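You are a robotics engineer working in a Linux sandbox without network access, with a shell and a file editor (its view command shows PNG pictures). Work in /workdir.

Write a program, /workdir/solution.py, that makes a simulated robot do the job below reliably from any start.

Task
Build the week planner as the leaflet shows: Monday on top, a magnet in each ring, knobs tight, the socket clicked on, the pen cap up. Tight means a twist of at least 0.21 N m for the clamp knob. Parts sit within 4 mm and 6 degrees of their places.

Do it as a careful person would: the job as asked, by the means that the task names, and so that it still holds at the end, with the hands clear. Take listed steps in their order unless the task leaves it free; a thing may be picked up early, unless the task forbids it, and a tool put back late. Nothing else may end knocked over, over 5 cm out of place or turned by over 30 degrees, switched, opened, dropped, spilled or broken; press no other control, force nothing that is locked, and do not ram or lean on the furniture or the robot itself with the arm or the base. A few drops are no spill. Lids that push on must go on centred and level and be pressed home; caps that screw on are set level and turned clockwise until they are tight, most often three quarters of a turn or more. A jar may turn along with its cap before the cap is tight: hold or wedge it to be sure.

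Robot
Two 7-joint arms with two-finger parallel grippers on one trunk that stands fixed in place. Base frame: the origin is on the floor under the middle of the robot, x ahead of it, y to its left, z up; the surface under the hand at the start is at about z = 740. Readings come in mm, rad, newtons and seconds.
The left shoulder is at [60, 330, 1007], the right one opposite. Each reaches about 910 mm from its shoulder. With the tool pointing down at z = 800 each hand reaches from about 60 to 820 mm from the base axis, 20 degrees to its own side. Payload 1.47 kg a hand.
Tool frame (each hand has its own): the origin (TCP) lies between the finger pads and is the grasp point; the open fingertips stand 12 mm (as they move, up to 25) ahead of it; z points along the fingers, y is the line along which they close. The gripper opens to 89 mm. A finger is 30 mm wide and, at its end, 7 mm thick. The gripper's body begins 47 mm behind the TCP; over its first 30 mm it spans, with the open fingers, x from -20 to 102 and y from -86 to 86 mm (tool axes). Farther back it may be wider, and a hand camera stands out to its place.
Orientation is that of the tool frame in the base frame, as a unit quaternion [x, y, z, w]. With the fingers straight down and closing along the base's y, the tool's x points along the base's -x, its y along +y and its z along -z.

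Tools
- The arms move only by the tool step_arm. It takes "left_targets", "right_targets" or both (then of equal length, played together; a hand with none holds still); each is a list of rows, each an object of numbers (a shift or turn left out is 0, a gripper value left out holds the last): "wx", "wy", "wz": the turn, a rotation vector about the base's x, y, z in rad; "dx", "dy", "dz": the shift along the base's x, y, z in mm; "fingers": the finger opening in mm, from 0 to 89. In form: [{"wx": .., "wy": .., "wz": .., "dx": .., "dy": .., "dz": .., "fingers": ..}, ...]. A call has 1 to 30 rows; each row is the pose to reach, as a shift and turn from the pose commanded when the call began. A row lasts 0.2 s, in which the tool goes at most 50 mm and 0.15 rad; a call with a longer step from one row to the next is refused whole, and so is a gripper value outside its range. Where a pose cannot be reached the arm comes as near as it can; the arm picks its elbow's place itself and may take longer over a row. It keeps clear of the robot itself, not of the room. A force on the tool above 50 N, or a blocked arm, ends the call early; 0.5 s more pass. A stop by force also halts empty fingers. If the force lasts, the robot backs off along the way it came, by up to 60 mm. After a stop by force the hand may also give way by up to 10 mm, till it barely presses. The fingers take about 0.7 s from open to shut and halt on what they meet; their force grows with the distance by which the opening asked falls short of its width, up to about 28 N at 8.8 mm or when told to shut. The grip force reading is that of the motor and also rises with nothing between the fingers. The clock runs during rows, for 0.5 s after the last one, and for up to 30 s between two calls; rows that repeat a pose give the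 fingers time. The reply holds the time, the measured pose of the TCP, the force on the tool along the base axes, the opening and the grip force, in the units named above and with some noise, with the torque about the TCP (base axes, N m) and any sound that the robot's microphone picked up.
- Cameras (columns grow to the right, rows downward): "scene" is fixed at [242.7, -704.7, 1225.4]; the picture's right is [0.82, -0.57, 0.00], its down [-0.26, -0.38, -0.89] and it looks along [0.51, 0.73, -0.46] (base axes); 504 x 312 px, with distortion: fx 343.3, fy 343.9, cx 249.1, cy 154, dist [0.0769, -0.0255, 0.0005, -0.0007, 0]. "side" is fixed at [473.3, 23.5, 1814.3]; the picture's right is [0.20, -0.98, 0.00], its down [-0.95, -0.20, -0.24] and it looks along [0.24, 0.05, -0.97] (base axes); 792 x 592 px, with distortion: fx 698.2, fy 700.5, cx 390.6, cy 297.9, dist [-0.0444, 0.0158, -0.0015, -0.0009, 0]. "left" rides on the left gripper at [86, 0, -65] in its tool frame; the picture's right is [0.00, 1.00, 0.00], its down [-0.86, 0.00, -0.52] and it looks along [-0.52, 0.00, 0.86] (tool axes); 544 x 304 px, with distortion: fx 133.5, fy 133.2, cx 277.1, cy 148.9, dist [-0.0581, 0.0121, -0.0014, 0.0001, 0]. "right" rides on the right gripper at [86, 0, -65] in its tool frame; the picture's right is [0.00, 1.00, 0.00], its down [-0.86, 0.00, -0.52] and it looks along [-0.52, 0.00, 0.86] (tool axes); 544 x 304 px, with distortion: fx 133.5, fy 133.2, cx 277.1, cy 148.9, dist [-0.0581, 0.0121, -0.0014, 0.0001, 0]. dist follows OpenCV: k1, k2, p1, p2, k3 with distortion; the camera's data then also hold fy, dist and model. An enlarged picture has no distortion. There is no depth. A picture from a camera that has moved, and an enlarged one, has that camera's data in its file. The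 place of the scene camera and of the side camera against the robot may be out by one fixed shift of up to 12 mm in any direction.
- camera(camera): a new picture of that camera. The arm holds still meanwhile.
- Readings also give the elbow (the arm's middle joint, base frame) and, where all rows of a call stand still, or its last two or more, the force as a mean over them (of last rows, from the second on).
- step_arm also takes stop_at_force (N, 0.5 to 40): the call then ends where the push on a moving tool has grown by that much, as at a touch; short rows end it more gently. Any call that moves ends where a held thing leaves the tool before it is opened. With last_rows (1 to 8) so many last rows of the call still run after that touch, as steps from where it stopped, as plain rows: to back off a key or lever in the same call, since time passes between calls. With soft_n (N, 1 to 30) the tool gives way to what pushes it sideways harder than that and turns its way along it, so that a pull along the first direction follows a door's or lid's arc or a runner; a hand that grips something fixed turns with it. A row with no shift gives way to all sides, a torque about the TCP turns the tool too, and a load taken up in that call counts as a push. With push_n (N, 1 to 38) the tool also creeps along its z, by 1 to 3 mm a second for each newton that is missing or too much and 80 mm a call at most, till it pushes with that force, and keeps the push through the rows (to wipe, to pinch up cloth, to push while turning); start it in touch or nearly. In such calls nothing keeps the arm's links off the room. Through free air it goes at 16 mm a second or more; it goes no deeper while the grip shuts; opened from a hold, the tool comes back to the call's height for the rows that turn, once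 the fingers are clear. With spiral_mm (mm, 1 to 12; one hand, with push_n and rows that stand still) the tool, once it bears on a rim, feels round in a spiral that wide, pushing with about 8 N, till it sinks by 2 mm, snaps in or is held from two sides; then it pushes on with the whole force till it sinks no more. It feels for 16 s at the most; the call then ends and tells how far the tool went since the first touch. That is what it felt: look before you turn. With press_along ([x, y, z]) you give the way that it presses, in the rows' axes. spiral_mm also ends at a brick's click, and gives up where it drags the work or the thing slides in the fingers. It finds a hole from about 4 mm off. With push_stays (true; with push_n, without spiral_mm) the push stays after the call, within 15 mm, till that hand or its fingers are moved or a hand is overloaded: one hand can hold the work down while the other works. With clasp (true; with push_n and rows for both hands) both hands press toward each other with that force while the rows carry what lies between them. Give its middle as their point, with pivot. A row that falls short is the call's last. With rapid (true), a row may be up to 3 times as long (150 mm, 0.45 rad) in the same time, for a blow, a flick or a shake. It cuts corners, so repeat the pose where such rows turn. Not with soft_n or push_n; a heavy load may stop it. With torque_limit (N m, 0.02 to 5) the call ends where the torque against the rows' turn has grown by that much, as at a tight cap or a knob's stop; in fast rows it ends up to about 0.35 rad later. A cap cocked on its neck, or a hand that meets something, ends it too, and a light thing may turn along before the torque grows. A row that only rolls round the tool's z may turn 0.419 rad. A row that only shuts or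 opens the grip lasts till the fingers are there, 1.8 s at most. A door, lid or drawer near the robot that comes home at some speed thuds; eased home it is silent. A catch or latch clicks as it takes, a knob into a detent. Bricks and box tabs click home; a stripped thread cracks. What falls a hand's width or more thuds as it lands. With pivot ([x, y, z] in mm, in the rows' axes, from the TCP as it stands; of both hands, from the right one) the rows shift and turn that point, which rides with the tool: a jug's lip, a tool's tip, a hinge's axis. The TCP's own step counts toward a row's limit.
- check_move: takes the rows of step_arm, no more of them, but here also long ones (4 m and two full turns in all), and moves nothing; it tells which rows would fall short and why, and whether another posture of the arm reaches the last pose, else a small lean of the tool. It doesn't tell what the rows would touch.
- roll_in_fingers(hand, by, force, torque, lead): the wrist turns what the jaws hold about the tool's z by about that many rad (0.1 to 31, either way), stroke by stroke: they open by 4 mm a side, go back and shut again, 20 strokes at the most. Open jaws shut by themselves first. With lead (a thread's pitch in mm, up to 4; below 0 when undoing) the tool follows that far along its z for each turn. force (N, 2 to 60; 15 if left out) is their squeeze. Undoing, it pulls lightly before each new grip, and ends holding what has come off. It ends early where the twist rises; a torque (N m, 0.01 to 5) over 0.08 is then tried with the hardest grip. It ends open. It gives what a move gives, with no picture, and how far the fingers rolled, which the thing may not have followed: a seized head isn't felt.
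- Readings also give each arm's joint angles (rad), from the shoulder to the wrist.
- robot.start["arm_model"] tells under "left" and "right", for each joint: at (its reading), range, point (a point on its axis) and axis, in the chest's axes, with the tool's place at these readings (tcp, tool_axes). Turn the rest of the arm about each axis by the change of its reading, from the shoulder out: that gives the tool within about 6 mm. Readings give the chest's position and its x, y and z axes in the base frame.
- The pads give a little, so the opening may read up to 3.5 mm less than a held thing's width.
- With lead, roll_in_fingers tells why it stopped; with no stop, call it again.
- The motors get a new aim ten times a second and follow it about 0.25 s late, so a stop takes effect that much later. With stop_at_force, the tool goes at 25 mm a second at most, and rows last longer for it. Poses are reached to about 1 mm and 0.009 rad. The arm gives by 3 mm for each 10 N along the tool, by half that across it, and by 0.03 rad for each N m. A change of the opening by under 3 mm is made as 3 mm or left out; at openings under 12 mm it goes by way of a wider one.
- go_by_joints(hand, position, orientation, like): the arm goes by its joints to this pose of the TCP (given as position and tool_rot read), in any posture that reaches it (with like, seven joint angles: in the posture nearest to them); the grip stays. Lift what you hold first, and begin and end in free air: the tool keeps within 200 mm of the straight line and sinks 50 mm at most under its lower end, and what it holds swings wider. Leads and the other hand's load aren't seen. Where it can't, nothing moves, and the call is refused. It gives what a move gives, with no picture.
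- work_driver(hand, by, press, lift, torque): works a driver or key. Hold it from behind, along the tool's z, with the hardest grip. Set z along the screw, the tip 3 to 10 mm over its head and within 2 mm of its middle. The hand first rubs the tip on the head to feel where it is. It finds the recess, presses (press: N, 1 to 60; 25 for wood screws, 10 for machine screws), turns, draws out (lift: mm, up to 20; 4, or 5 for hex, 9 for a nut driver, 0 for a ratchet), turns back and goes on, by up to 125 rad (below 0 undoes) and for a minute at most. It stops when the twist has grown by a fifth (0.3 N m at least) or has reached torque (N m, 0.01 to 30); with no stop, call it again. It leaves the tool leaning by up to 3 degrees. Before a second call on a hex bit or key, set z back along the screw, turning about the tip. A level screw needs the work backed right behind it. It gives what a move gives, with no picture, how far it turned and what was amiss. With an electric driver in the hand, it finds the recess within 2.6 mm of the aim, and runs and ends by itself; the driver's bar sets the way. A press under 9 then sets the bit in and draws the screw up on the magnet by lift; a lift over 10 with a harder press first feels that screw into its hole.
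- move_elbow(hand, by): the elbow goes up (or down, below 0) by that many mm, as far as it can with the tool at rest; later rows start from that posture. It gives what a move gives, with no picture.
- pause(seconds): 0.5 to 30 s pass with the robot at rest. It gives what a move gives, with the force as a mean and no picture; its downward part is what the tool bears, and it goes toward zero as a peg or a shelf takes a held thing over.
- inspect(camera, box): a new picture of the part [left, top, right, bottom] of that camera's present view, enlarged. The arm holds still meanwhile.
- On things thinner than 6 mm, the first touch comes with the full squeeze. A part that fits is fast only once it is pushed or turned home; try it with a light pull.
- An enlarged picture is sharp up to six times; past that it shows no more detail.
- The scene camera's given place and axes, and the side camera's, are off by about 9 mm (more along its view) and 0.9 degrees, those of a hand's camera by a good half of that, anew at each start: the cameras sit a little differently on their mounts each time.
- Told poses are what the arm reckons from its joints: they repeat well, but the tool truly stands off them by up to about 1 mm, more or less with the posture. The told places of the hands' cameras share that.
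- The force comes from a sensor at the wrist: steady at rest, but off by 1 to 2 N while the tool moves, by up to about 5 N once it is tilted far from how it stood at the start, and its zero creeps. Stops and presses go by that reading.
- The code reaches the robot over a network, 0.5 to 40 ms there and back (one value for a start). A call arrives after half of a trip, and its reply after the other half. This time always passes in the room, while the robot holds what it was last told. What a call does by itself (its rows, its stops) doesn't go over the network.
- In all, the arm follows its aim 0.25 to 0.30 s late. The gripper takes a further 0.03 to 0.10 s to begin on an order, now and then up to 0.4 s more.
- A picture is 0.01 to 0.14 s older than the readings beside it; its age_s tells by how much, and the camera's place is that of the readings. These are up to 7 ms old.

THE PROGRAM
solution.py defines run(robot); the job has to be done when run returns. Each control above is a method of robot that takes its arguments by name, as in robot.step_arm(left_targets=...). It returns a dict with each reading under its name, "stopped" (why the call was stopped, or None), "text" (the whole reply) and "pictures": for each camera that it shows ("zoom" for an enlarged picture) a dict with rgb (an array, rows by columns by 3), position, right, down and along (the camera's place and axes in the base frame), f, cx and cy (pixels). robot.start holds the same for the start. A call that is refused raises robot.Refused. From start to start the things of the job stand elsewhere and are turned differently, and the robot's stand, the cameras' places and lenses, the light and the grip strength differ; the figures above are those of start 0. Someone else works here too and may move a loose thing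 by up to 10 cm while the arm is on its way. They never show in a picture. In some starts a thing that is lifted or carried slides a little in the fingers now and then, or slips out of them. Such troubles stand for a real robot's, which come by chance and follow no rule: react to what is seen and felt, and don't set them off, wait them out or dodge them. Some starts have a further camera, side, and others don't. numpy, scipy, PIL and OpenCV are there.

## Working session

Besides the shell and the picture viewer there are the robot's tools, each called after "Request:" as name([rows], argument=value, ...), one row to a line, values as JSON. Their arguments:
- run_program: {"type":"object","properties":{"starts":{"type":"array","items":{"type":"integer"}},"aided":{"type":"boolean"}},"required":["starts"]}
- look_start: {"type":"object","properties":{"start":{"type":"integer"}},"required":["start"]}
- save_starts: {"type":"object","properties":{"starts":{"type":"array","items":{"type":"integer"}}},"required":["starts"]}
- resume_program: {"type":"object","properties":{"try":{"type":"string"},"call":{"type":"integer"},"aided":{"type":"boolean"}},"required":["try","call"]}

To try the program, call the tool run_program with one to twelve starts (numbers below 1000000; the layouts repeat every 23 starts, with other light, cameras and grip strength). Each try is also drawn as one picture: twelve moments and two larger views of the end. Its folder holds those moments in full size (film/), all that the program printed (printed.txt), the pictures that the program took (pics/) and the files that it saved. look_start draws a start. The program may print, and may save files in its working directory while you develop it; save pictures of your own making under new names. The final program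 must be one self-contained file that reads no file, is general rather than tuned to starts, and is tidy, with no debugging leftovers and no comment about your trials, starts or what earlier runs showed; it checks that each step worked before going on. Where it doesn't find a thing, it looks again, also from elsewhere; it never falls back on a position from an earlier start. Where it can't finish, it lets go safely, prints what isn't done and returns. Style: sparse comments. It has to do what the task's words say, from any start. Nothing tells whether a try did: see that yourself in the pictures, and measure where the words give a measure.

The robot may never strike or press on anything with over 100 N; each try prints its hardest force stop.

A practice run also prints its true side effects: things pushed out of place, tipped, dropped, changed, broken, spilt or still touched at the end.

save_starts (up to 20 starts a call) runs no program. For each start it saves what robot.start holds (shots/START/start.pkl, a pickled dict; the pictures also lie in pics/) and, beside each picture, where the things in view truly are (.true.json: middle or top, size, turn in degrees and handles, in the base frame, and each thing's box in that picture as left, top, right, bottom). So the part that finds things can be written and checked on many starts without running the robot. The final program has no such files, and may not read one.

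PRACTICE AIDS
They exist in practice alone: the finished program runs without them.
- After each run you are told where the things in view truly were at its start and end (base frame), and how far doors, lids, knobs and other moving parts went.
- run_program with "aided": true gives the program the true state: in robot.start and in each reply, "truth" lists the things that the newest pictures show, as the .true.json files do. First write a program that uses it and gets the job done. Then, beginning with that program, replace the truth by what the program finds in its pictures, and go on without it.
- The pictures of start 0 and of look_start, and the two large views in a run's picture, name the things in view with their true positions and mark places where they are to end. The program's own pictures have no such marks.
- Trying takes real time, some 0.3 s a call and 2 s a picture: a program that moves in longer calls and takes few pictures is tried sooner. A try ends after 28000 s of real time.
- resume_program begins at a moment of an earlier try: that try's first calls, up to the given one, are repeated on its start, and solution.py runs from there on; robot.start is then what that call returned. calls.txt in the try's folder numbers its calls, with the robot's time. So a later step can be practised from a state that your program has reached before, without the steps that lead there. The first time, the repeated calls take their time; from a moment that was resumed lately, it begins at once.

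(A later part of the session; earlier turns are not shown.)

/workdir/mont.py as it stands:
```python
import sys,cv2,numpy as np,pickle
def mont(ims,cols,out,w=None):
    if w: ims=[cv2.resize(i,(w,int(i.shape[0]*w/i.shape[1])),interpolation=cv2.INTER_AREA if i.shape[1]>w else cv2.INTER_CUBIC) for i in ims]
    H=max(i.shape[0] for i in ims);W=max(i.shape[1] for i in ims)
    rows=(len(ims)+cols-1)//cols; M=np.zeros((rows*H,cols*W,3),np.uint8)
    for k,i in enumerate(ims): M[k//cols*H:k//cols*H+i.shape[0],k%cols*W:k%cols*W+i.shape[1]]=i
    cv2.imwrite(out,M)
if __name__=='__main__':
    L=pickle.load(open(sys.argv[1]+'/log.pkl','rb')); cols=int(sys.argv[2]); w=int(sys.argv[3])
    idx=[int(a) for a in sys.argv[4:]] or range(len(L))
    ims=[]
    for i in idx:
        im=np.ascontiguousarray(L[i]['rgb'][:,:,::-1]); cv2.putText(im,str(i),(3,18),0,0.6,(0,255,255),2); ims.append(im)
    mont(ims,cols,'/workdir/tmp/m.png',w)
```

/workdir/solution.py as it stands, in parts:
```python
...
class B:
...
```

Request:
run_program(starts=[0,5,3], aided=true)

```text
start 0: the program ran to its end; ended at 61 s after 46 calls; force stops 0; side effects: none; picture: runs/008_start0/film.png
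truly, at the start (base frame, mm): planner base middle [698.0, 77.0, 760.0], turned -81.0 degrees; grooved post middle [729.0, -130.0, 751.0], turned -76.0 degrees; grooved post middle [659.0, -221.0, 751.0], turned -94.0 degrees; head rail middle [656.0, -276.0, 750.0], turned -3.0 degrees; day strip middle [716.0, 355.0, 759.0], turned -90.0 degrees; pin magnet middle [548.0, 205.0, 751.0], turned -91.0 degrees; day strip middle [537.0, 368.0, 755.0], turned -92.0 degrees; pin magnet middle [584.0, 122.0, 751.0], turned -78.0 degrees; day strip middle [758.0, 366.0, 759.0], turned -84.0 degrees; pin magnet middle [530.0, 45.0, 751.0], turned -82.0 degrees; day strip middle [609.0, 347.0, 759.0], turned -74.0 degrees; pin magnet middle [587.0, 61.0, 751.0], turned -53.0 degrees; day strip middle [665.0, 370.0, 759.0], turned -90.0 degrees; pin magnet middle [557.0, -29.0, 751.0], turned -122.0 degrees; planner pen middle [825.0, 320.0, 751.0], turned -180.0 degrees; mini eraser middle [911.0, -341.0, 753.0], turned -33.0 degrees
truly, at the end (base frame, mm): planner base middle [698.0, 77.0, 760.0], turned -81.0 degrees; grooved post middle [729.0, -130.0, 751.0], turned -76.0 degrees; grooved post middle [659.0, -221.0, 751.0], turned -94.0 degrees; head rail middle [656.0, -276.0, 750.0], turned -3.0 degrees; day strip middle [716.0, 355.0, 759.0], turned -90.0 degrees; pin magnet middle [548.0, 205.0, 751.0], turned -91.0 degrees; day strip middle [537.0, 368.0, 755.0], turned -92.0 degrees; pin magnet middle [584.0, 122.0, 751.0], turned -78.0 degrees; day strip middle [758.0, 366.0, 759.0], turned -84.0 degrees; pin magnet middle [530.0, 45.0, 751.0], turned -82.0 degrees; day strip middle [609.0, 347.0, 759.0], turned -74.0 degrees; pin magnet middle [587.0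, 61.0, 751.0], turned -53.0 degrees; day strip middle [665.0, 370.0, 759.0], turned -90.0 degrees; pin magnet middle [557.0, -29.0, 751.0], turned -122.0 degrees; planner pen middle [825.0, 320.0, 751.0], turned -180.0 degrees; mini eraser middle [911.0, -341.0, 753.0], turned -33.0 degrees
[-0.01, 0.02, 0.0] w 88.3 q [0.534, -0.415, -0.506, 2.416, -0.314, 0.763, 0.223] 
move right [621.4  77.  899.6] err [0.4 0.2 0.2] [-0.38 -0.04  0.17] F [-0.3, -0.1, 0.4] T [0.01, -0.04, 0.0] w 88.7 q [0.773, 0.644, -0.12, 1.431, -0.208, 0.812, 0.805] 
move right [638.   37.  909.6] err [-0.2  0.4 -0.3] [-0.07  0.03  0.  ] F [-0.4, -0.1, -0.2] T [0.03, -0.08, -0.03] w 88.7 q [0.403, 0.559, 0.178, 1.566, -0.017, 0.686, -0.234] 
move right [668.2  21.5 929.6] err [-0.2 -0.3 -0.4] [-0.19  0.3  -0.  ] F [-0.3, 0.0, 0.1] T [0.03, -0.03, -0.03] w 88.7 q [0.199, 0.737, 0.382, 1.227, 0.031, 1.011, -0.948] 
move right [553.8   5.3 866.5] err [0.  0.  0.1] [ 0.2  -0.04 -0.25] F [-0.6, -0.4, -0.5] T [0.07, -0.08, -0.02] w 88.7 q [0.105, 0.562, 0.684, 2.337, 0.52, -0.745, -0.583] 
move right [562.3 143.8 878.6] err [ 0.9 -0.7  0.2] [-0.12 -0.07  0.03] F [-0.3, -0.4, 0.2] T [0.01, -0.03, 0.04] w 88.7 q [1.702, 1.504, -1.506, 1.255, 0.693, 1.096, 1.19] 
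move right [628.9 105.3 899.6] err [-0.7  0.3  0. ] [0.23 0.02 0.01] F [0.2, -0.3, -0.1] T [-0.01, 0.0, 0.0] w 88.7 q [1.25, 1.229, -1.264, 0.923, 0.838, 1.333, 0.944] 
move right [ 500 -330 1000] err [-0.2 -0.2 -0.5] [ 0.11 -0.04  0.02] F [-0.3, -0.6, -0.2] T [0.07, -0.06, 0.0] w 88.7 q [2.023, 0.677, -2.183, 2.375, 0.766, 0.951, -0.569] 
move left [621.4  77.  899.6] err [ 0.4 -0.6 -0.5] [-0.11 -0.04 -0.02] F [0.2, -0.2, 0.5] T [0.03, 0.03, 0.01] w 88.3 q [0.768, 0.377, -0.337, 1.89, -0.059, 0.579, 0.517] 
move left [638.  117.  909.6] err [0.2 0.  0.3] [-0.26  0.16  0.05] F [0.0, -0.3, -0.2] T [0.03, -0.01, 0.0] w 88.3 q [0.326, 0.346, -0.012, 1.866, 0.281, 0.635, -0.672] 
move left [668.2 132.5 929.6] err [-0.3  1.  -0.5] [ 0.15 -0.16 -0.25] F [-0.1, -0.7, -0.9] T [0.04, -0.05, 0.01] w 88.3 q [0.124, 0.508, 0.117, 1.527, 0.316, 0.993, -1.337] 
move left [553.8 148.7 866.5] err [-0.1 -0.3  0.2] [-0.17 -0.31  0.3 ] F [0.1, -0.9, 0.2] T [0.1, 0.03, 0.08] w 88.3 q [0.059, 0.143, 0.281, 2.34, 2.73, 0.314, -2.885] 
move left [562.3  10.2 878.6] err [-0.1 -0.4  0.3] [-0.42  0.15  0.14] F [0.2, 0.2, 1.0] T [-0.07, 0.12, 0.0] w 88.3 q [1.159, 1.018, -0.459, 1.114, 2.576, -1.014, -1.391] 
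move left [628.9  48.7 899.6] err [-23.1 -13.4  -7.3] [ 4.91 -8.89 -0.51] F [0.2, 0.0, 0.5] T [-0.02, 0.05, -0.01] w 88.3 q [0.728, 1.166, -0.133, 0.51, 2.759, -1.286, -1.864] 
move left [ 500  330 1000] err [ 0.2 -0.2 -0.2] [0.19 0.08 0.27] F [0.0, -0.1, 0.1] T [0.04, 0.01, 0.01] w 88.3 q [-0.333, 0.096, 0.37, 1.808, 3.081, -0.899, -3.081]

start 5: the program ran to its end; ended at 65 s after 46 calls; force stops 0; side effects: none; picture: runs/008_start5/film.png
truly, at the start (base frame, mm): planner base middle [692.0, 45.0, 760.0], turned -93.0 degrees; grooved post middle [622.0, -154.0, 751.0], turned -86.0 degrees; grooved post middle [617.0, -217.0, 751.0], turned -94.0 degrees; head rail middle [706.0, -267.0, 750.0], turned -1.0 degrees; day strip middle [782.0, 381.0, 755.0], turned -93.0 degrees; pin magnet middle [542.0, 154.0, 751.0], turned -105.0 degrees; day strip middle [547.0, 319.0, 755.0], turned -104.0 degrees; pin magnet middle [590.0, 140.0, 751.0], turned -82.0 degrees; day strip middle [752.0, 355.0, 759.0], turned -90.0 degrees; pin magnet middle [530.0, 87.0, 751.0], turned -68.0 degrees; day strip middle [625.0, 362.0, 759.0], turned -88.0 degrees; pin magnet middle [550.0, 8.0, 751.0], turned -127.0 degrees; day strip middle [689.0, 338.0, 759.0], turned -84.0 degrees; pin magnet middle [520.0, -87.0, 751.0], turned -58.0 degrees; planner pen middle [825.0, 320.0, 751.0], turned -180.0 degrees; mini eraser middle [905.0, -245.0, 753.0], turned 2.0 degrees
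truly, at the end (base frame, mm): planner base middle [692.0, 45.0, 760.0], turned -93.0 degrees; grooved post middle [622.0, -154.0, 751.0], turned -86.0 degrees; grooved post middle [617.0, -217.0, 751.0], turned -94.0 degrees; head rail middle [706.0, -267.0, 750.0], turned -1.0 degrees; day strip middle [782.0, 381.0, 755.0], turned -93.0 degrees; pin magnet middle [542.0, 154.0, 751.0], turned -105.0 degrees; day strip middle [547.0, 319.0, 755.0], turned -104.0 degrees; pin magnet middle [590.0, 140.0, 751.0], turned -82.0 degrees; day strip middle [752.0, 355.0, 759.0], turned -90.0 degrees; pin magnet middle [530.0, 87.0, 751.0], turned -68.0 degrees; day strip middle [625.0, 362.0, 759.0], turned -88.0 degrees; pin magnet middle [550.0, 8.0, 751.0], turned -127.0 degrees; day strip middle [689.0, 338.0, 759.0], turned -84.0 degrees; pin magnet middle [520.0, -87.0, 751.0], turned -58.0 degrees; planner pen middle [825.0, 320.0, 751.0], turned -180.0 degrees; mini eraser middle [905.0, -245.0, 753.0], turned 2.0 degrees
3] T [-0.04, -0.02, -0.01] w 88.8 q [0.546, -0.422, -0.52, 2.424, -0.323, 0.749, 0.232] 
move right [615.4  45.  899.6] err [0.6 0.2 0.8] [-0.25 -0.04  0.07] F [0.4, 0.1, 0.2] T [0.0, 0.05, 0.0] w 88.8 q [0.771, 0.557, -0.157, 1.576, -0.188, 0.745, 0.77] 
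move right [632.    5.  909.6] err [-0.4  0.4 -0.9] [ 0.17 -0.02  0.18] F [-0.1, 0.0, 0.0] T [0.02, -0.01, -0.01] w 88.8 q [0.353, 0.487, 0.183, 1.682, 0.024, 0.642, -0.304] 
move right [662.2 -10.5 929.6] err [-0.5 -0.4 -0.6] [ 0.13  0.12 -0.11] F [0.1, 0.5, 0.3] T [-0.08, 0.01, -0.01] w 88.8 q [0.14, 0.649, 0.375, 1.365, 0.08, 0.963, -1.014] 
move right [547.8 -26.7 866.5] err [ 0.5 -0.9  0.1] [ 0.01  0.28 -0.04] F [0.0, 0.2, 0.5] T [-0.02, 0.04, -0.03] w 88.8 q [-0.243, 0.681, 1.023, 2.402, 0.578, -0.834, -0.827] 
move right [556.3 111.8 878.6] err [0.1 0.7 0.8] [-0.29  0.08 -0.08] F [0.0, 0.0, 0.1] T [0.03, -0.01, 0.04] w 88.8 q [1.792, 1.51, -1.518, 1.436, 0.737, 1.033, 1.119] 
move right [622.9  73.3 899.6] err [-0.1 -0.  -0.6] [0.23 0.02 0.01] F [0.1, -0.2, -0.1] T [0.03, -0.01, 0.01] w 88.8 q [1.365, 1.203, -1.333, 1.157, 0.887, 1.271, 0.834] 
move right [ 500 -330 1000] err [0.2 0.5 1. ] [-0.13 -0.17  0.09] F [0.0, 0.2, 0.4] T [-0.01, 0.02, -0.01] w 88.8 q [2.009, 0.693, -2.173, 2.372, 0.78, 0.96, -0.578] 
move left [615.4  45.  899.6] err [0.7 1.1 0.8] [-0.21  0.19 -0.15] F [-0.2, 0.2, 0.1] T [-0.02, -0.01, 0.0] w 88.8 q [0.785, 0.403, -0.305, 1.84, -0.084, 0.614, 0.579] 
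move left [632.   85.  909.6] err [-1.1 -1.  -1.4] [ 0.29  0.16 -0.25] F [-0.2, -0.2, 0.0] T [0.03, -0.04, 0.01] w 88.8 q [0.361, 0.363, 0.017, 1.852, 0.223, 0.623, -0.576] 
move left [662.2 100.5 929.6] err [ 0.1 -0.3  0.5] [-0.04  0.08  0.28] F [-0.2, -0.6, 0.2] T [0.07, -0.04, 0.0] w 88.8 q [0.143, 0.518, 0.161, 1.518, 0.284, 0.974, -1.258] 
move left [547.8 116.7 866.5] err [ 0.  -0.  -0.6] [ 0.21 -0.31  0.09] F [-0.6, -0.1, 0.0] T [-0.02, -0.04, 0.04] w 88.8 q [0.213, 0.162, 0.195, 2.309, 2.88, 0.291, -2.988] 
move left [556.3 -21.8 878.6] err [-0.8  0.2  1.2] [-0.08 -0.13  0.13] F [-0.4, 0.2, -0.1] T [-0.03, 0.0, -0.01] w 88.8 q [1.115, 1.127, -0.382, 0.874, 2.559, -1.15, -1.415] 
move left [622.9  16.7 899.6] err [-38.6 -21.8 -12.6] [  8.68 -15.34  -0.16] F [-0.3, -0.3, 0.0] T [0.06, 0.0, 0.04] w 88.8 q [0.859, 1.272, -0.239, 0.393, 2.724, -1.332, -1.745] 
move left [ 500  330 1000] err [-0.3 -0.9 -0.1] [0.17 0.08 0.38] F [-0.1, 0.0, 0.2] T [0.02, 0.02, 0.01] w 88.8 q [-0.335, 0.093, 0.372, 1.81, 3.079, -0.897, -3.074]

start 3: the program ran to its end; ended at 65 s after 46 calls; force stops 0; side effects: none; picture: runs/008_start3/film.png
truly, at the start (base frame, mm): planner base middle [717.0, 73.0, 760.0], turned -92.0 degrees; grooved post middle [635.0, -172.0, 751.0], turned -91.0 degrees; grooved post middle [637.0, -126.0, 751.0], turned -87.0 degrees; head rail middle [643.0, -276.0, 750.0], turned -4.0 degrees; day strip middle [716.0, 363.0, 759.0], turned -90.0 degrees; pin magnet middle [557.0, 162.0, 751.0], turned -54.0 degrees; day strip middle [569.0, 366.0, 755.0], turned -80.0 degrees; pin magnet middle [527.0, 92.0, 751.0], turned -57.0 degrees; day strip middle [785.0, 372.0, 743.0], turned -88.0 degrees; pin magnet middle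 [603.0, -2.0, 751.0], turned -85.0 degrees; day strip middle [635.0, 338.0, 759.0], turned -96.0 degrees; pin magnet middle [575.0, 111.0, 751.0], turned -97.0 degrees; day strip middle [680.0, 369.0, 759.0], turned -90.0 degrees; pin magnet middle [555.0, 38.0, 751.0], turned -87.0 degrees; planner pen middle [825.0, 320.0, 751.0], turned -180.0 degrees; mini eraser middle [882.0, -248.0, 753.0], turned 2.0 degrees
truly, at the end (base frame, mm): planner base middle [717.0, 73.0, 760.0], turned -92.0 degrees; grooved post middle [635.0, -172.0, 751.0], turned -91.0 degrees; grooved post middle [637.0, -126.0, 751.0], turned -87.0 degrees; head rail middle [643.0, -276.0, 750.0], turned -4.0 degrees; day strip middle [716.0, 363.0, 759.0], turned -90.0 degrees; pin magnet middle [557.0, 162.0, 751.0], turned -54.0 degrees; day strip middle [569.0, 366.0, 755.0], turned -80.0 degrees; pin magnet middle [527.0, 92.0, 751.0], turned -57.0 degrees; day strip middle [785.0, 372.0, 743.0], turned -88.0 degrees; pin magnet middle [603.0, -2.0, 751.0], turned -85.0 degrees; day strip middle [635.0, 338.0, 759.0], turned -96.0 degrees; pin magnet middle [575.0, 111.0, 751.0], turned -97.0 degrees; day strip middle [680.0, 369.0, 759.0], turned -90.0 degrees; pin magnet middle [555.0, 38.0, 751.0], turned -87.0 degrees; planner pen middle [825.0, 320.0, 751.0], turned -180.0 degrees; mini eraser middle [882.0, -248.0, 753.0], turned 2.0 degrees
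0.03, 0.06, -0.01] w 88.8 q [0.545, -0.415, -0.517, 2.416, -0.321, 0.756, 0.227] 
move right [640.4  73.  899.6] err [0.6 0.1 0.2] [-0.25  0.19  0.07] F [0.3, 0.2, 0.8] T [-0.01, 0.06, 0.0] w 88.8 q [0.775, 0.695, -0.162, 1.353, -0.148, 0.834, 0.747] 
move right [657.   33.  909.6] err [-0.6  0.4  0.3] [ 0.69 -0.04  0.13] F [0.1, 0.2, 0.0] T [-0.03, 0.02, 0.0] w 88.8 q [0.384, 0.606, 0.182, 1.496, -0.002, 0.703, -0.271] 
move right [687.2  17.5 929.6] err [-0.2 -0.1 -0.6] [-0.17 -0.29  0.06] F [0.0, 0.4, 0.2] T [-0.06, 0.0, -0.01] w 88.8 q [0.208, 0.799, 0.372, 1.119, 0.016, 1.047, -0.958] 
move right [572.8   1.3 866.5] err [ 1.4 -1.4 -0.1] [-0.13  0.4  -0.1 ] F [0.1, -0.1, 0.2] T [0.0, 0.04, 0.01] w 88.8 q [0.103, 0.565, 0.642, 2.29, 0.489, -0.686, -0.581] 
move right [581.3 139.8 878.6] err [-1.9  1.4 -0.1] [-0.04 -0.2   0.09] F [0.1, 0.7, 0.3] T [-0.04, 0.05, -0.07] w 88.8 q [1.651, 1.511, -1.51, 1.208, 0.702, 1.094, 1.185] 
move right [647.9 101.3 899.6] err [ 0.5 -0.7  0.5] [-0.13 -0.12 -0.14] F [0.3, -0.2, 0.0] T [0.01, 0.05, -0.02] w 88.8 q [1.138, 1.262, -1.25, 0.768, 0.838, 1.379, 0.972] 
move right [ 500 -330 1000] err [ 0.3  0.6 -0.3] [-0.15  0.08  0.21] F [0.1, 0.5, 0.8] T [-0.06, 0.06, -0.03] w 88.8 q [2.002, 0.689, -2.168, 2.368, 0.778, 0.963, -0.579] 
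move left [640.4  73.  899.6] err [0.3 0.5 1.4] [-0.04 -0.04  0.23] F [0.0, -0.1, 0.1] T [-0.01, -0.02, -0.01] w 88.8 q [0.759, 0.435, -0.346, 1.803, -0.023, 0.611, 0.485] 
move left [657.  113.  909.6] err [-0.2 -1.5 -1.3] [-0.05  0.08  0.08] F [-0.1, -0.3, 0.2] T [0.02, -0.02, -0.03] w 88.8 q [0.318, 0.408, -0.003, 1.78, 0.26, 0.654, -0.653] 
move left [687.2 128.5 929.6] err [-0.1  0.2  0.4] [ 0.16 -0.22 -0.57] F [0.0, -0.1, 0.2] T [0.0, 0.0, -0.06] w 88.8 q [0.108, 0.583, 0.143, 1.41, 0.281, 1.033, -1.314] 
move left [572.8 144.7 866.5] err [0.1 0.8 0.2] [-0.51 -0.38  0.13] F [0.0, -0.4, 1.0] T [0.04, 0.07, -0.03] w 88.8 q [0.045, 0.197, 0.29, 2.272, 2.7, 0.302, -2.869] 
move left [581.3   6.2 878.6] err [ 0.2  0.4 -0.1] [-0.29  0.3   0.35] F [0.1, 0.0, 0.3] T [-0.06, -0.04, 0.01] w 88.8 q [1.035, 1.077, -0.305, 0.955, 2.468, -1.096, -1.4] 
move left [647.9  44.7 899.6] err [-37.6 -22.6 -11.5] [  8.27 -14.7   -0.23] F [-0.2, 0.1, 0.2] T [-0.05, -0.06, -0.02] w 88.8 q [0.777, 1.253, -0.129, 0.412, 2.635, -1.302, -1.78] 
move left [ 500  330 1000] err [ 0.  -0.6 -0.4] [-0.15  0.08  0.21] F [-0.2, 0.0, 0.5] T [-0.02, -0.05, -0.03] w 88.8 q [-0.384, 0.096, 0.419, 1.81, 3.081, -0.897, -3.082]
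```

```bash
cd /workdir
grep jump runs/008_start0/printed.txt; mkdir -p src; cat > src/a_geometry.py <<'E'
"""Builds the week planner with two arms, guided by the hand cameras and the wrist force sensors."""
import itertools

import cv2
import numpy as np
from scipy.ndimage import maximum_filter1d
from scipy.spatial.transform import Rotation

# ---------------------------------------------------------------- geometry

X, Y, Z = np.eye(3)


def unit(v):
    return v / np.maximum(np.linalg.norm(v, axis=-1, keepdims=True), 1e-9)


def turn(vector):
    return cv2.Rodrigues(np.asarray(vector, float))[0]


def turn_vector(R):
    return Rotation.from_matrix(R).as_rotvec()


def about(axis, degrees):
    return turn(np.asarray(axis, float) * np.radians(degrees))


def frame(position=(0, 0, 0), R=np.eye(3)):
    T = np.eye(4)
    T[:3, :3], T[:3, 3] = R, position
    return T


def inverse(T):
    return frame(-T[:3, :3].T @ T[:3, 3], T[:3, :3].T)


def placed(T, points):
    return np.asarray(points, float) @ T[:3, :3].T + T[:3, 3]


def shifted(T, offset):
    return frame(T[:3, 3] + offset, T[:3, :3])


def turned(T, R, pivot):
    return frame(pivot + R @ (T[:3, 3] - pivot), R @ T[:3, :3])


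def gap(A, B):
    """Distance in mm and angle in degrees between two poses."""
    cosine = np.clip((np.sum(A[:3, :3] * B[:3, :3]) - 1) / 2, -1, 1)
    return np.linalg.norm(A[:3, 3] - B[:3, 3]), np.degrees(np.arccos(cosine))


def heading(v):
    return np.degrees(np.arctan2(v[1], v[0]))


def tool_axes(yaw, pitch):
    """Fingers down and the camera toward yaw, then the fingers raised toward yaw by pitch."""
    return about(Z, yaw) @ about(Y, -pitch) @ np.diag([1.0, -1, -1])


class Shape:
    """Convex solids, and sample points on the edges that a camera can see of them."""

    def __init__(self, spacing=2.0):
        self.spacing, self.rows, self.solids, self.hulls = spacing, [], [], []

    def line(self, a, b, n1, n2, smooth=False):
        a, b = np.asarray(a, float), np.asarray(b, float)
        length = np.linalg.norm(b - a)
        count = max(1, int(length / self.spacing))
        for s in (np.arange(count) + 0.5) / count:
            self.rows.append(np.r_[a + s * (b - a), (b - a) / length, n1, n2, smooth])
        return self

    def loop(self, points, normal):
        for a, b in zip(points, np.roll(points, -1, 0)):
            self.line(a, b, normal, normal)
        return self

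    def solid(self, low, high, smooth=False, rims=(True, True)):
        sides = unit(np.cross(np.roll(low, -1, 0) - low, high - low))
        up = unit(np.cross(low[1] - low[0], low[2] - low[1]))
        for i in range(len(low)):
            self.line(low[i], high[i], sides[i - 1], sides[i], smooth)
            for ring, cap, shown in zip((low, high), (-up, up), rims):
                self.line(ring[i - 1], ring[i], sides[i - 1], cap, not shown)
        normals = np.vstack([sides, -up, up])
        self.solids.append((normals, np.sum(normals * np.vstack([low, low[0], high[0]]), 1)))
        self.hulls.append(np.vstack([low, high]))
        return self

    def box(self, x, y, z):
        return self.solid(rectangle(x, y, z[0]), rectangle(x, y, z[1]))

    def cone(self, r, z, centre=(0, 0), rims=(True, True)):
        return self.solid(circle(r[0], z[0], centre), circle(r[1], z[1], centre), True, rims)

    def done(self):
        rows = np.array(self.rows)
        self.points, self.tangents, self.n1, self.n2 = np.split(rows[:, :12], 4, 1)
        self.smooth = rows[:, 12] > 0
        self.corners = np.vstack(self.hulls or [self.points])
        self.low, self.high = self.corners.min(0), self.corners.max(0)
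        self.middle = (self.low + self.high) / 2
        return self


def rectangle(x, y, z):
    return np.array([(x[0], y[0], z), (x[1], y[0], z), (x[1], y[1], z), (x[0], y[1], z)], float)


def circle(radius, z, centre=(0, 0), count=32):
    a = np.arange(count) * 2 * np.pi / count
    return np.c_[centre[0] + radius * np.cos(a), centre[1] + radius * np.sin(a), np.full(count, z)]


def hidden(points, eye, solids, margin):
    """Which points have one of the convex solids, grown by margin, between them and the eye."""
    result = np.zeros(len(points), bool)
    for normals, offsets in solids:
        room, rate = offsets + margin - points @ normals.T, (eye - points) @ normals.T
        t = room / np.where(np.abs(rate) < 1e-9, 1e-9, rate)
        enter, leave = np.where(rate <= -1e-9, t, 0).max(1), np.where(rate > -1e-9, t, 1).min(1)
        result |= np.maximum(enter, 0) < np.minimum(leave, 1)
    return result
E
cat > dev.py <<'E'
import pickle,sys
exec(open('/workdir/src/a_geometry.py').read())
from mont import mont
from scipy.optimize import least_squares
class V:
    def __init__(s,p):
        s.p=p; s.rgb=p['rgb']; s.f,s.c=p['f'],np.array([p['cx'],p['cy']])
        s.told=frame(p['position'],Rotation.from_matrix(np.c_[p['right'],p['down'],p['along']]).as_matrix()); s.T=s.told
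        s.img=cv2.GaussianBlur(s.rgb.astype(np.float32),(0,0),0.6)
        if 'tool' in p: s.tool=frame(*p['tool'])
    def proj(s,P,T=None):
        c=placed(inverse(s.T if T is None else T),P); return c[:,:2]/np.maximum(c[:,2:],1)*s.f+s.c
    def back(s,uv,z):
        d=s.T[:3,:3]@np.r_[(np.array(uv)-s.c)/s.f,1]; return s.T[:3,3]+d*(z-s.T[2,3])/d[2]
def se3(x): return frame(x[:3],turn(np.radians(x[3:6])))
def visible(sh,T,v):
    eye=placed(inverse(T),v.T[:3,3]); d=unit(eye-sh.points); a=(d*sh.n1).sum(1); b=(d*sh.n2).sum(1)
    sil=(a>0)!=(b>0); ok=np.where(sh.smooth,sil,np.maximum(a,b)>0.05)
    uv=v.proj(placed(T,sh.points)); h,w=v.rgb.shape[:2]
    ok&=(uv[:,0]>6)&(uv[:,1]>6)&(uv[:,0]<w-7)&(uv[:,1]<h-7)
    i=np.nonzero(ok)[0]; return i[~hidden(sh.points[i],eye,sh.solids,-0.25)]
def search(sh,T,v,D,thr=2.5,idx=None):
    i=visible(sh,T,v) if idx is None else idx
    uv=v.proj(placed(T,sh.points[i])); t=unit(v.proj(placed(T,sh.points[i]+0.1*sh.tangents[i]))-uv); n=np.c_[-t[:,1],t[:,0]]
    d=np.arange(-D-1,D+1.01,0.5); pr=0
    if len(i)==0: return i,uv,n,np.zeros(0)
    for k in (-2,-1,0,1,2):
        q=(uv[:,None]+d[None,:,None]*n[:,None]+k*t[:,None]).astype(np.float32)
        pr=pr+cv2.remap(v.img,q[...,0],q[...,1],cv2.INTER_LINEAR,borderMode=cv2.BORDER_REPLICATE)/5
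    g=np.linalg.norm(pr[:,2:]-pr[:,:-2],axis=2); dd=d[1:-1]
    pk=(g[:,1:-1]>=g[:,:-2])&(g[:,1:-1]>g[:,2:]); sc=np.where(pk,np.sqrt(g[:,1:-1])*np.exp(-0.5*(dd[1:-1]/D*1.3)**2),0); j=sc.argmax(1)+1; r=np.arange(len(i))
    a,b,c=g[r,j-1],g[r,j],g[r,j+1]; off=dd[j]+0.25*(a-c)/np.minimum(a-2*b+c,-1e-6); ok=(b>thr)&(sc.max(1)>0)
    return i[ok],(uv+off[:,None]*n)[ok],n[ok],b[ok]
def draw(v,items,s=2,gain=1.0):
    im=cv2.resize(np.clip(v.rgb[:,:,::-1]*float(gain),0,255).astype(np.uint8),None,fx=s,fy=s,interpolation=cv2.INTER_CUBIC)
    for sh,T in items:
        for u in v.proj(placed(T,sh.points[visible(sh,T,v)])): cv2.circle(im,tuple(((u+0.5)*s*16-8).astype(int)),12,(0,0,255),-1,cv2.LINE_AA,4)
    return im
def load(run): return [V(p) for p in pickle.load(open(f'/workdir/runs/{run}/log.pkl','rb'))]
E
python3 - <<'E'
from dev import *
L=load('008_start0')
mont([np.clip(L[i].rgb[:,:,::-1]*1.8,0,255).astype(np.uint8) for i in (6,8,9,13)],2,'tmp/m.png',816)
E
```

```text
jump right 0.0 [ 0.51 -0.39 -0.4   2.41 -0.27  0.75  0.28] [0.469, -0.38, -0.361, 2.416, -0.255, 0.747, 0.267] 3.9
jump left 0.0 [ 0.45 -0.4  -0.46  2.42 -0.25  0.75  0.14] [0.469, -0.405, -0.483, 2.417, -0.26, 0.752, 0.147] 7.5
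```

View /workdir/tmp/m.png

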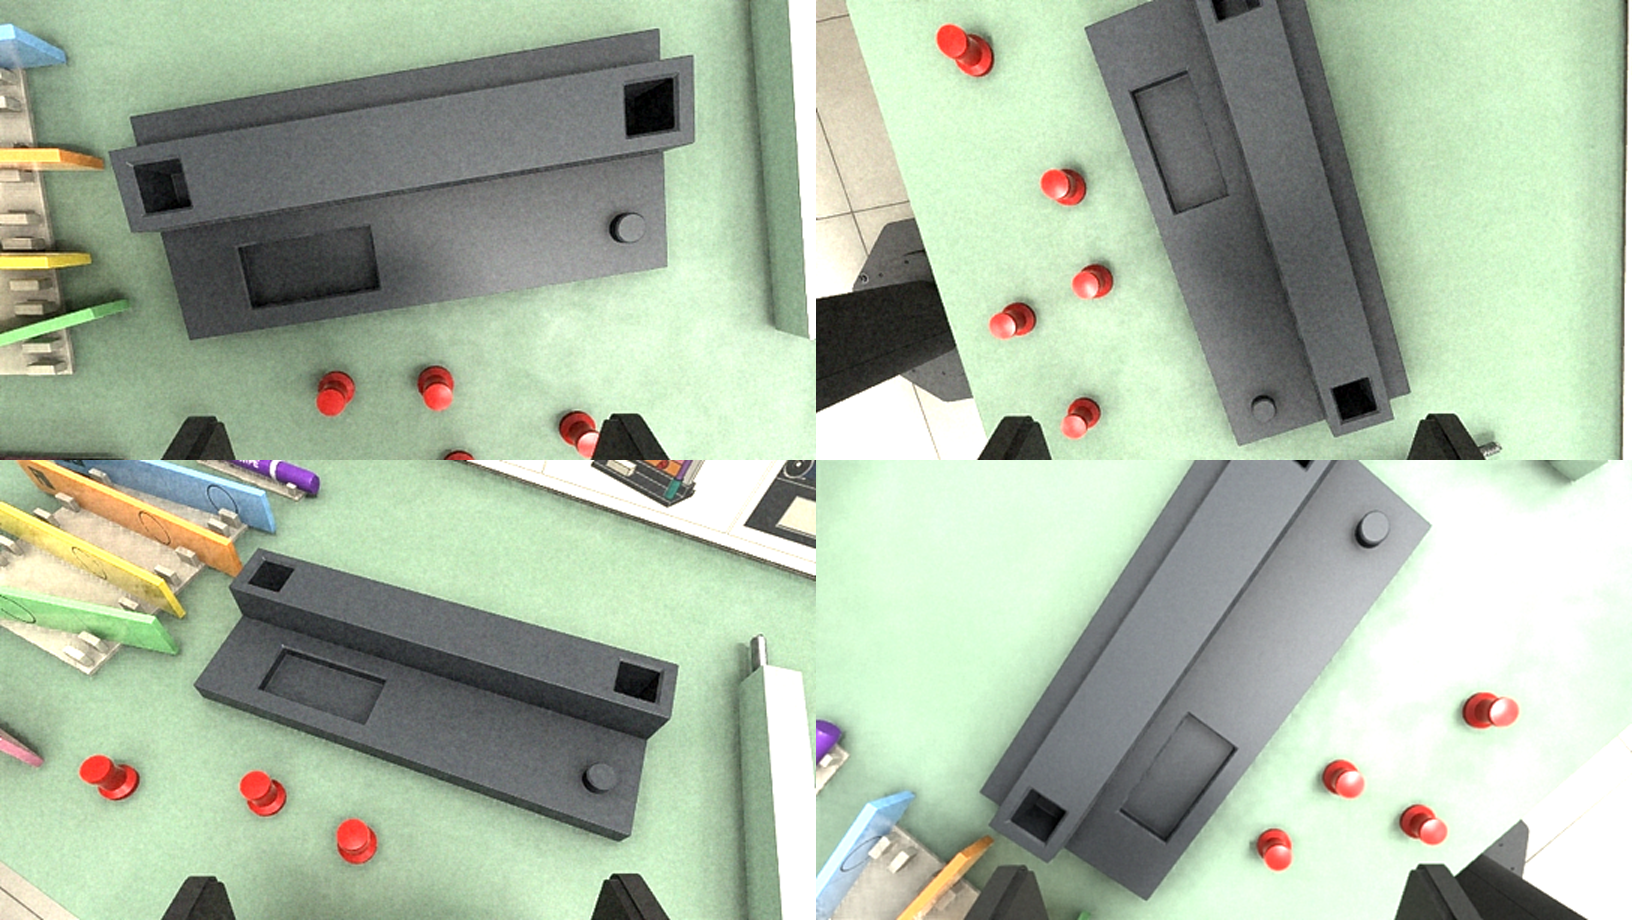

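```bash
cd /workdir; cat >> dev.py <<'E'
class PShape(Shape):
    """shape whose sample counts are frozen, for parametric fits"""
    def __init__(s,counts,spacing=2.0): Shape.__init__(s,spacing); s.counts=counts; s.k=0
    def line(s,a,b,n1,n2,smooth=False):
        a,b=np.asarray(a,float),np.asarray(b,float); L=np.linalg.norm(b-a)
        if s.k>=len(s.counts): s.counts.append(max(1,int(L/s.spacing)))
        n=s.counts[s.k]; s.k+=1; u=(np.arange(n)[:,None]+0.5)/n
        s.rows+=list(np.c_[a+u*(b-a),np.tile(np.r_[(b-a)/L,n1,n2,smooth],(n,1))]); return s
def dimfit(build,par,free,views,poses,Ds=(6,4,3,2,2),spacing=2.0,masks=None,thr=2.5,fixpose=False):
    """per-view free poses, shared dims; Gauss-Newton"""
    counts=[]; mk=lambda p:build(PShape(counts,spacing),p).done(); poses=list(poses)
    for D in Ds:
        sh=mk(par); obs=[search(sh,T,v,D,thr) for v,T in zip(views,poses)]
        if masks: obs=[tuple(a[masks(v,o[1])] for a in o) for v,o in zip(views,obs)]
        for it in range(3):
            sh=mk(par); dP=[(mk({**par,k:par[k]+0.01}).points-sh.points)/0.01 for k in free]
            N=len(free)+6*len(views); H=np.eye(N)*1e-2; g=np.zeros(N); allr=[]
            for m,(v,T,(i,uv,n,s)) in enumerate(zip(views,poses,obs)):
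                f=lambda P,T=T:((v.proj(placed(T,P))-uv)*n).sum(1); P=sh.points[i]; r=f(P)
                J=np.zeros((len(r),N))
                for k in range(len(free)): J[:,k]=(f(P+0.01*dP[k][i])-r)/0.01
                if not fixpose:
                  for k in range(6): J[:,len(free)+6*m+k]=(f(P,T@se3(np.eye(6)[k]*0.01))-r)/0.01
                w=np.minimum(s/10,1)/(1+(r/(D*0.2))**2); H+=J.T@(J*w[:,None]); g+=J.T@(w*r); allr.append(r)
            x=-np.linalg.solve(H,g)
            par={**par,**{k:par[k]+x[j] for j,k in enumerate(free)}}
            poses=[T@se3(x[len(free)+6*m:][:6]) for m,T in enumerate(poses)]
    print({k:round(float(v),2) for k,v in par.items()},'med',[round(float(np.median(abs(r))),2) if len(r) else 0 for r in allr][:14])
    return par,poses,mk(par)
E
cat > fitbase.py <<'E'
from dev import *
def build(s,p):
    s.box((-135,135),(-p['w'],p['r0']),(0,p['h'])).box((-135,135),(p['r1'],p['w']),(0,p['h'])).box((-135,135),(p['r0'],p['r1']),(0,p['H']))
    for c in (-p['hx'],p['hx']): s.loop(rectangle((c-p['hw'],c+p['hw']),(p['hy']-p['hw'],p['hy']+p['hw']),p['H']),Z)
    s.loop(rectangle((p['px0'],p['px1']),(p['py0'],p['py1']),p['h']),Z)
    s.cone((p['sr'],p['sr']),(p['h'],p['sh']),(p['sx'],p['sy']),(False,True))
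    return s
par=dict(w=60,r0=1,r1=39,h=14,H=40,hx=118,hy=20,hw=12,px0=-97,px1=-23,py0=-51,py1=-15,sr=8,sh=22,sx=112,sy=-35)
out={}
for run in ('008_start0','008_start5','008_start3'):
    L=load(run); t=[t for t in pickle.load(open(f'runs/{run}/truth.pkl','rb')) if t['name']=='planner base'][0]
    T0=frame([*t['centre'][:2],740],about(Z,t['yaw'])); vs=[v for v in L if v.p['tag']=='base']
    _,poses,sh=dimfit(build,par,[],vs,[T0]*len(vs),(16,12,8,6),3,thr=12)
    par,poses,sh=dimfit(build,par,list(par),vs,poses,(5,4,3,2,2),3)
    out[run]=poses
    if run=='008_start0': mont([draw(vs[i],[(sh,poses[i])],2,1.6) for i in (0,3,7,10)],2,'tmp/m.png',816)
    for h in ('right','left'):
        ii=[i for i,v in enumerate(vs) if v.p['cam']==h]; pts=np.array([[-135,0,20],[135,0,20],[0,60,0],[0,-60,0.]])
        def res(x): return np.concatenate([(placed(vs[i].told@se3(x[:6])@inverse(vs[i].told)@poses[i],pts)-placed(T0@se3(x[6:]),pts)).ravel() for i in ii])
        r=least_squares(res,np.zeros(12),loss='soft_l1'); cam=inverse(vs[ii[0]].tool)@vs[ii[0]].told
        print(run,h,'delta',r.x[:6].round(2),'base',r.x[6:].round(2),'rms',np.sqrt((r.fun.reshape(len(ii),-1)**2).mean(1)).round(2),'told',cam[:3,3].round(1),'true',(cam@se3(r.x[:6]))[:3,3].round(1))
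pickle.dump(out,open('tmp/baseposes.pkl','wb'))
E
time python3 fitbase.py
```

```text
{'w': 60.0, 'r0': 1.0, 'r1': 39.0, 'h': 14.0, 'H': 40.0, 'hx': 118.0, 'hy': 20.0, 'hw': 12.0, 'px0': -97.0, 'px1': -23.0, 'py0': -51.0, 'py1': -15.0, 'sr': 8.0, 'sh': 22.0, 'sx': 112.0, 'sy': -35.0} med [0.63, 0.55, 0.38, 0.56, 0.53, 0.47, 0.57, 0.37, 0.48, 0.48, 0.52, 0.24]
{'w': 60.07, 'r0': 0.83, 'r1': 38.56, 'h': 12.92, 'H': 37.09, 'hx': 114.45, 'hy': 19.34, 'hw': 11.14, 'px0': -95.85, 'px1': -22.79, 'py0': -48.32, 'py1': -13.28, 'sr': 7.01, 'sh': 21.55, 'sx': 111.53, 'sy': -35.29} med [0.14, 0.11, 0.11, 0.08, 0.09, 0.13, 0.12, 0.1, 0.16, 0.07, 0.1, 0.07]
008_start0 right delta [ 0.26 -2.93  7.   -0.11 -0.14  0.48] base [ 0.61  1.04  1.63 -0.35 -0.01 -0.48] rms [0.38 0.23 0.34 0.91 0.36 0.57] told [ 85.9  -0.8 -64.8] true [ 84.8  -0.6 -57.3]
008_start0 left delta [0.42 1.09 5.52 0.05 0.67 0.  ] base [ 0.27  0.18  1.29 -0.34 -0.12 -0.39] rms [0.34 0.35 0.59 0.46 0.13 0.24] told [ 87.1  -1.  -64.3] true [ 83.3  -0.6 -60.2]
{'w': 60.07, 'r0': 0.83, 'r1': 38.56, 'h': 12.92, 'H': 37.09, 'hx': 114.45, 'hy': 19.34, 'hw': 11.14, 'px0': -95.85, 'px1': -22.79, 'py0': -48.32, 'py1': -13.28, 'sr': 7.01, 'sh': 21.55, 'sx': 111.53, 'sy': -35.29} med [0.22, 0.18, 0.21, 0.12, 0.18, 0.18, 0.2, 0.17, 0.16, 0.11, 0.2, 0.18]
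{'w': 60.06, 'r0': 0.87, 'r1': 38.48, 'h': 12.9, 'H': 37.0, 'hx': 114.46, 'hy': 19.31, 'hw': 11.16, 'px0': -95.76, 'px1': -22.78, 'py0': -48.21, 'py1': -12.3, 'sr': 7.02, 'sh': 21.07, 'sx': 111.64, 'sy': -35.3} med [0.16, 0.12, 0.14, 0.08, 0.11, 0.13, 0.17, 0.14, 0.14, 0.1, 0.11, 0.11]
008_start5 right delta [ 1.91  0.19 -6.98 -0.12  0.27 -0.12] base [-0.89  0.95  3.51 -0.32  0.06 -0.06] rms [0.29 0.2  0.25 0.56 0.22 0.25] told [ 85.8  -1.3 -64.4] true [ 89.2   0.6 -70.5]
008_start5 left delta [ 0.57  1.6   6.7   0.17  0.32 -0.42] base [ 0.25 -1.22  1.77 -0.41 -0.4  -0.08] rms [0.43 0.4  0.48 0.58 0.79 0.9 ] told [ 87.4  -0.8 -64.4] true [ 82.6  -0.3 -59.5]
{'w': 60.06, 'r0': 0.87, 'r1': 38.48, 'h': 12.9, 'H': 37.0, 'hx': 114.46, 'hy': 19.31, 'hw': 11.16, 'px0': -95.76, 'px1': -22.78, 'py0': -48.21, 'py1': -12.3, 'sr': 7.02, 'sh': 21.07, 'sx': 111.64, 'sy': -35.3} med [0.17, 0.11, 0.13, 0.15, 0.19, 0.18, 0.21, 0.19, 0.14, 0.13, 0.18, 0.19]
{'w': 60.04, 'r0': 0.88, 'r1': 38.57, 'h': 12.85, 'H': 36.94, 'hx': 114.49, 'hy': 19.34, 'hw': 11.15, 'px0': -95.76, 'px1': -22.8, 'py0': -48.19, 'py1': -13.31, 'sr': 7.03, 'sh': 20.99, 'sx': 111.69, 'sy': -35.3} med [0.18, 0.14, 0.16, 0.12, 0.17, 0.18, 0.17, 0.13, 0.14, 0.12, 0.08, 0.09]
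008_start3 right delta [-2.22  0.5  11.27  0.11 -0.16  0.17] base [ 0.32  0.48  2.63 -0.22 -0.08 -0.39] rms [0.24 0.29 0.19 0.22 0.08 0.16] told [ 86.   -0.7 -64.8] true [ 79.7  -3.  -55.4]
008_start3 left delta [ -1.98  -0.31 -13.74   0.3    0.17  -0.34] base [ 0.44  0.5   2.22 -0.16 -0.13 -0.03] rms [0.15 0.17 0.16 0.38 0.28 0.31] told [ 86.1  -1.1 -63.1] true [ 93.5  -3.1 -74.7]
real	0m6.517s
user	0m12.131s
sys	0m0.131s
```

View /workdir/tmp/m.png

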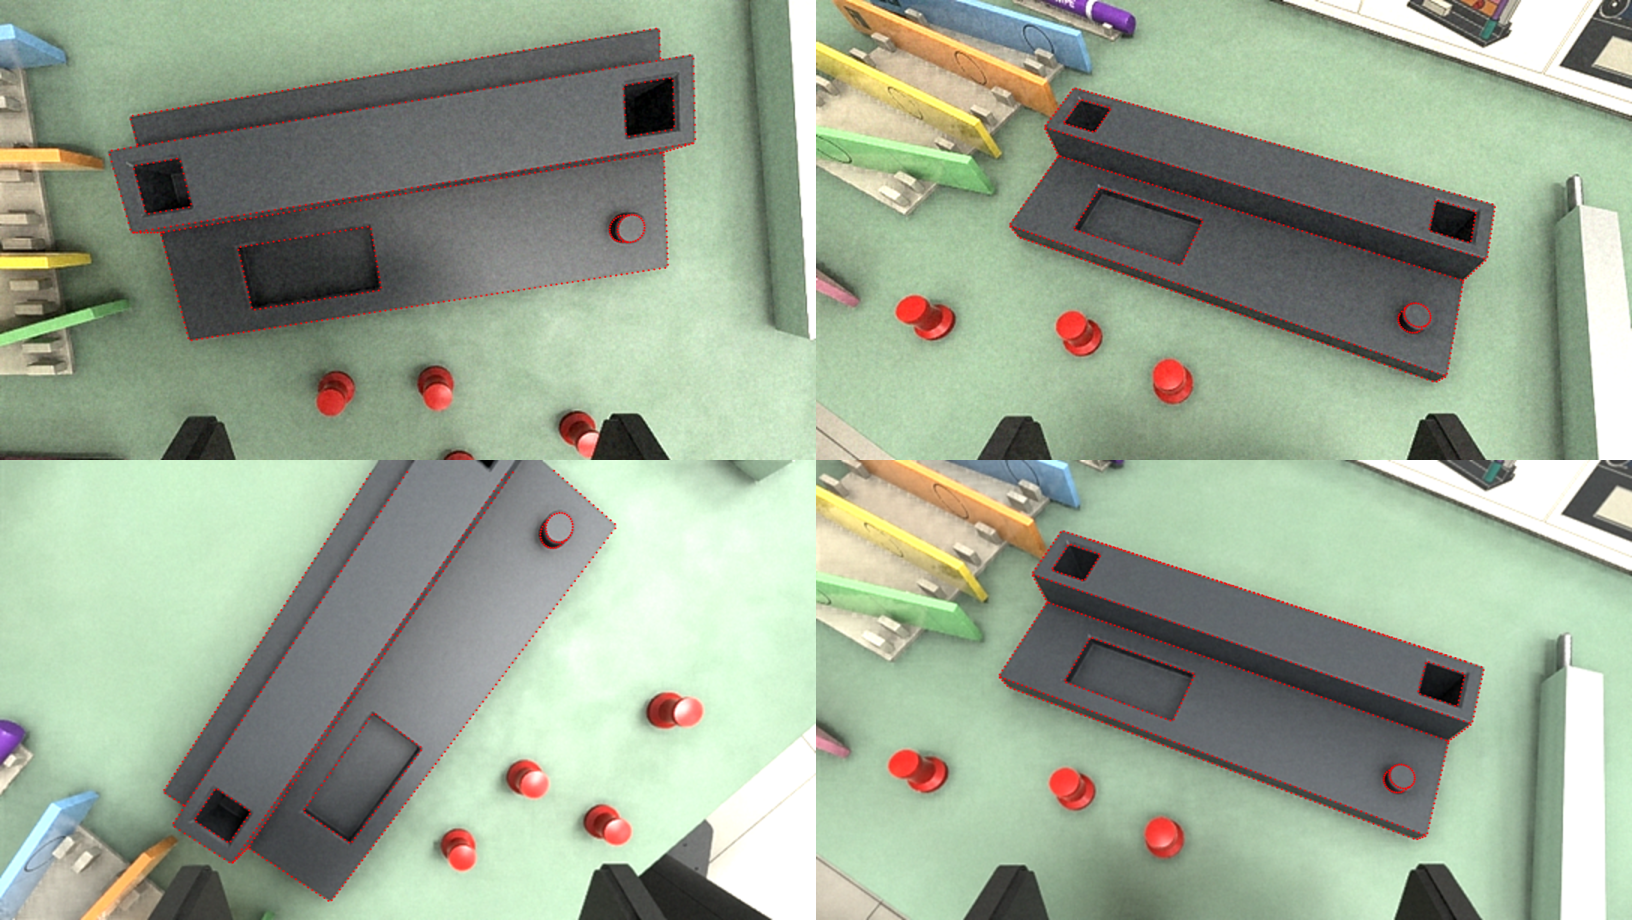

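```bash
cd /workdir; cat > fitbase2.py <<'E'
from dev import *
exec(open('fitbase.py').read().split('out={}')[0].split('\n',1)[1])
par={'w': 60.06, 'r0': 0.87, 'r1': 38.48, 'h': 12.9, 'H': 37.0, 'hx': 114.46, 'hy': 19.31, 'hw': 11.16, 'px0': -95.76, 'px1': -22.78, 'py0': -48.21, 'py1': -13.3, 'sr': 7.02, 'sh': 21.07, 'sx': 111.64, 'sy': -35.3}
out=pickle.load(open('tmp/baseposes.pkl','rb'))
for run in list(out)[:2]:
    L=load(run); vs=[v for v in L if v.p['tag']=='base']
    sh=build(Shape(3),par).done(); obs=[search(sh,T,v,2) for v,T in zip(vs,out[run])]
    for h in ('right','left'):
        ii=[i for i,v in enumerate(vs) if v.p['cam']==h]
        def res(x):
            R=[]
            for m,i in enumerate(ii):
                v=vs[i]; k,uv,n,s=obs[i]; q=(v.proj(placed(out[run][i]@se3(x[5+6*m:][:6]),sh.points[k]*[1,1,1+x[4]]))-v.c)*[1+x[0],1+x[1]]+v.c+x[2:4]
                R.append(((q-uv)*n).sum(1))
            return np.concatenate(R)
        r=least_squares(res,np.zeros(5+6*len(ii)),loss='cauchy',f_scale=0.3); print(run,h,r.x[:5].round(4),np.median(abs(r.fun)).round(3),np.median(abs(res(r.x*0))).round(3))
L=load('008_start0')
mont([np.clip((L[i].rgb[:,:,::-1]/255.)**0.6*300,0,255).astype(np.uint8) for i in (0,1,2,5)],2,'tmp/m.png',816)
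E
time python3 fitbase2.py
```

```text
008_start0 right [-7.100e-03 -8.400e-03 -2.458e-01  3.908e-01  2.000e-04] 0.106 0.114
008_start0 left [-0.0063 -0.007   0.0978  0.3952  0.0015] 0.095 0.102
008_start5 right [-0.0031 -0.0048 -0.6072  0.6165 -0.0044] 0.114 0.12
008_start5 left [-0.0068 -0.0079 -0.0424  0.2637 -0.0034] 0.118 0.123
real	0m1.320s
user	0m2.261s
sys	0m0.088s
```

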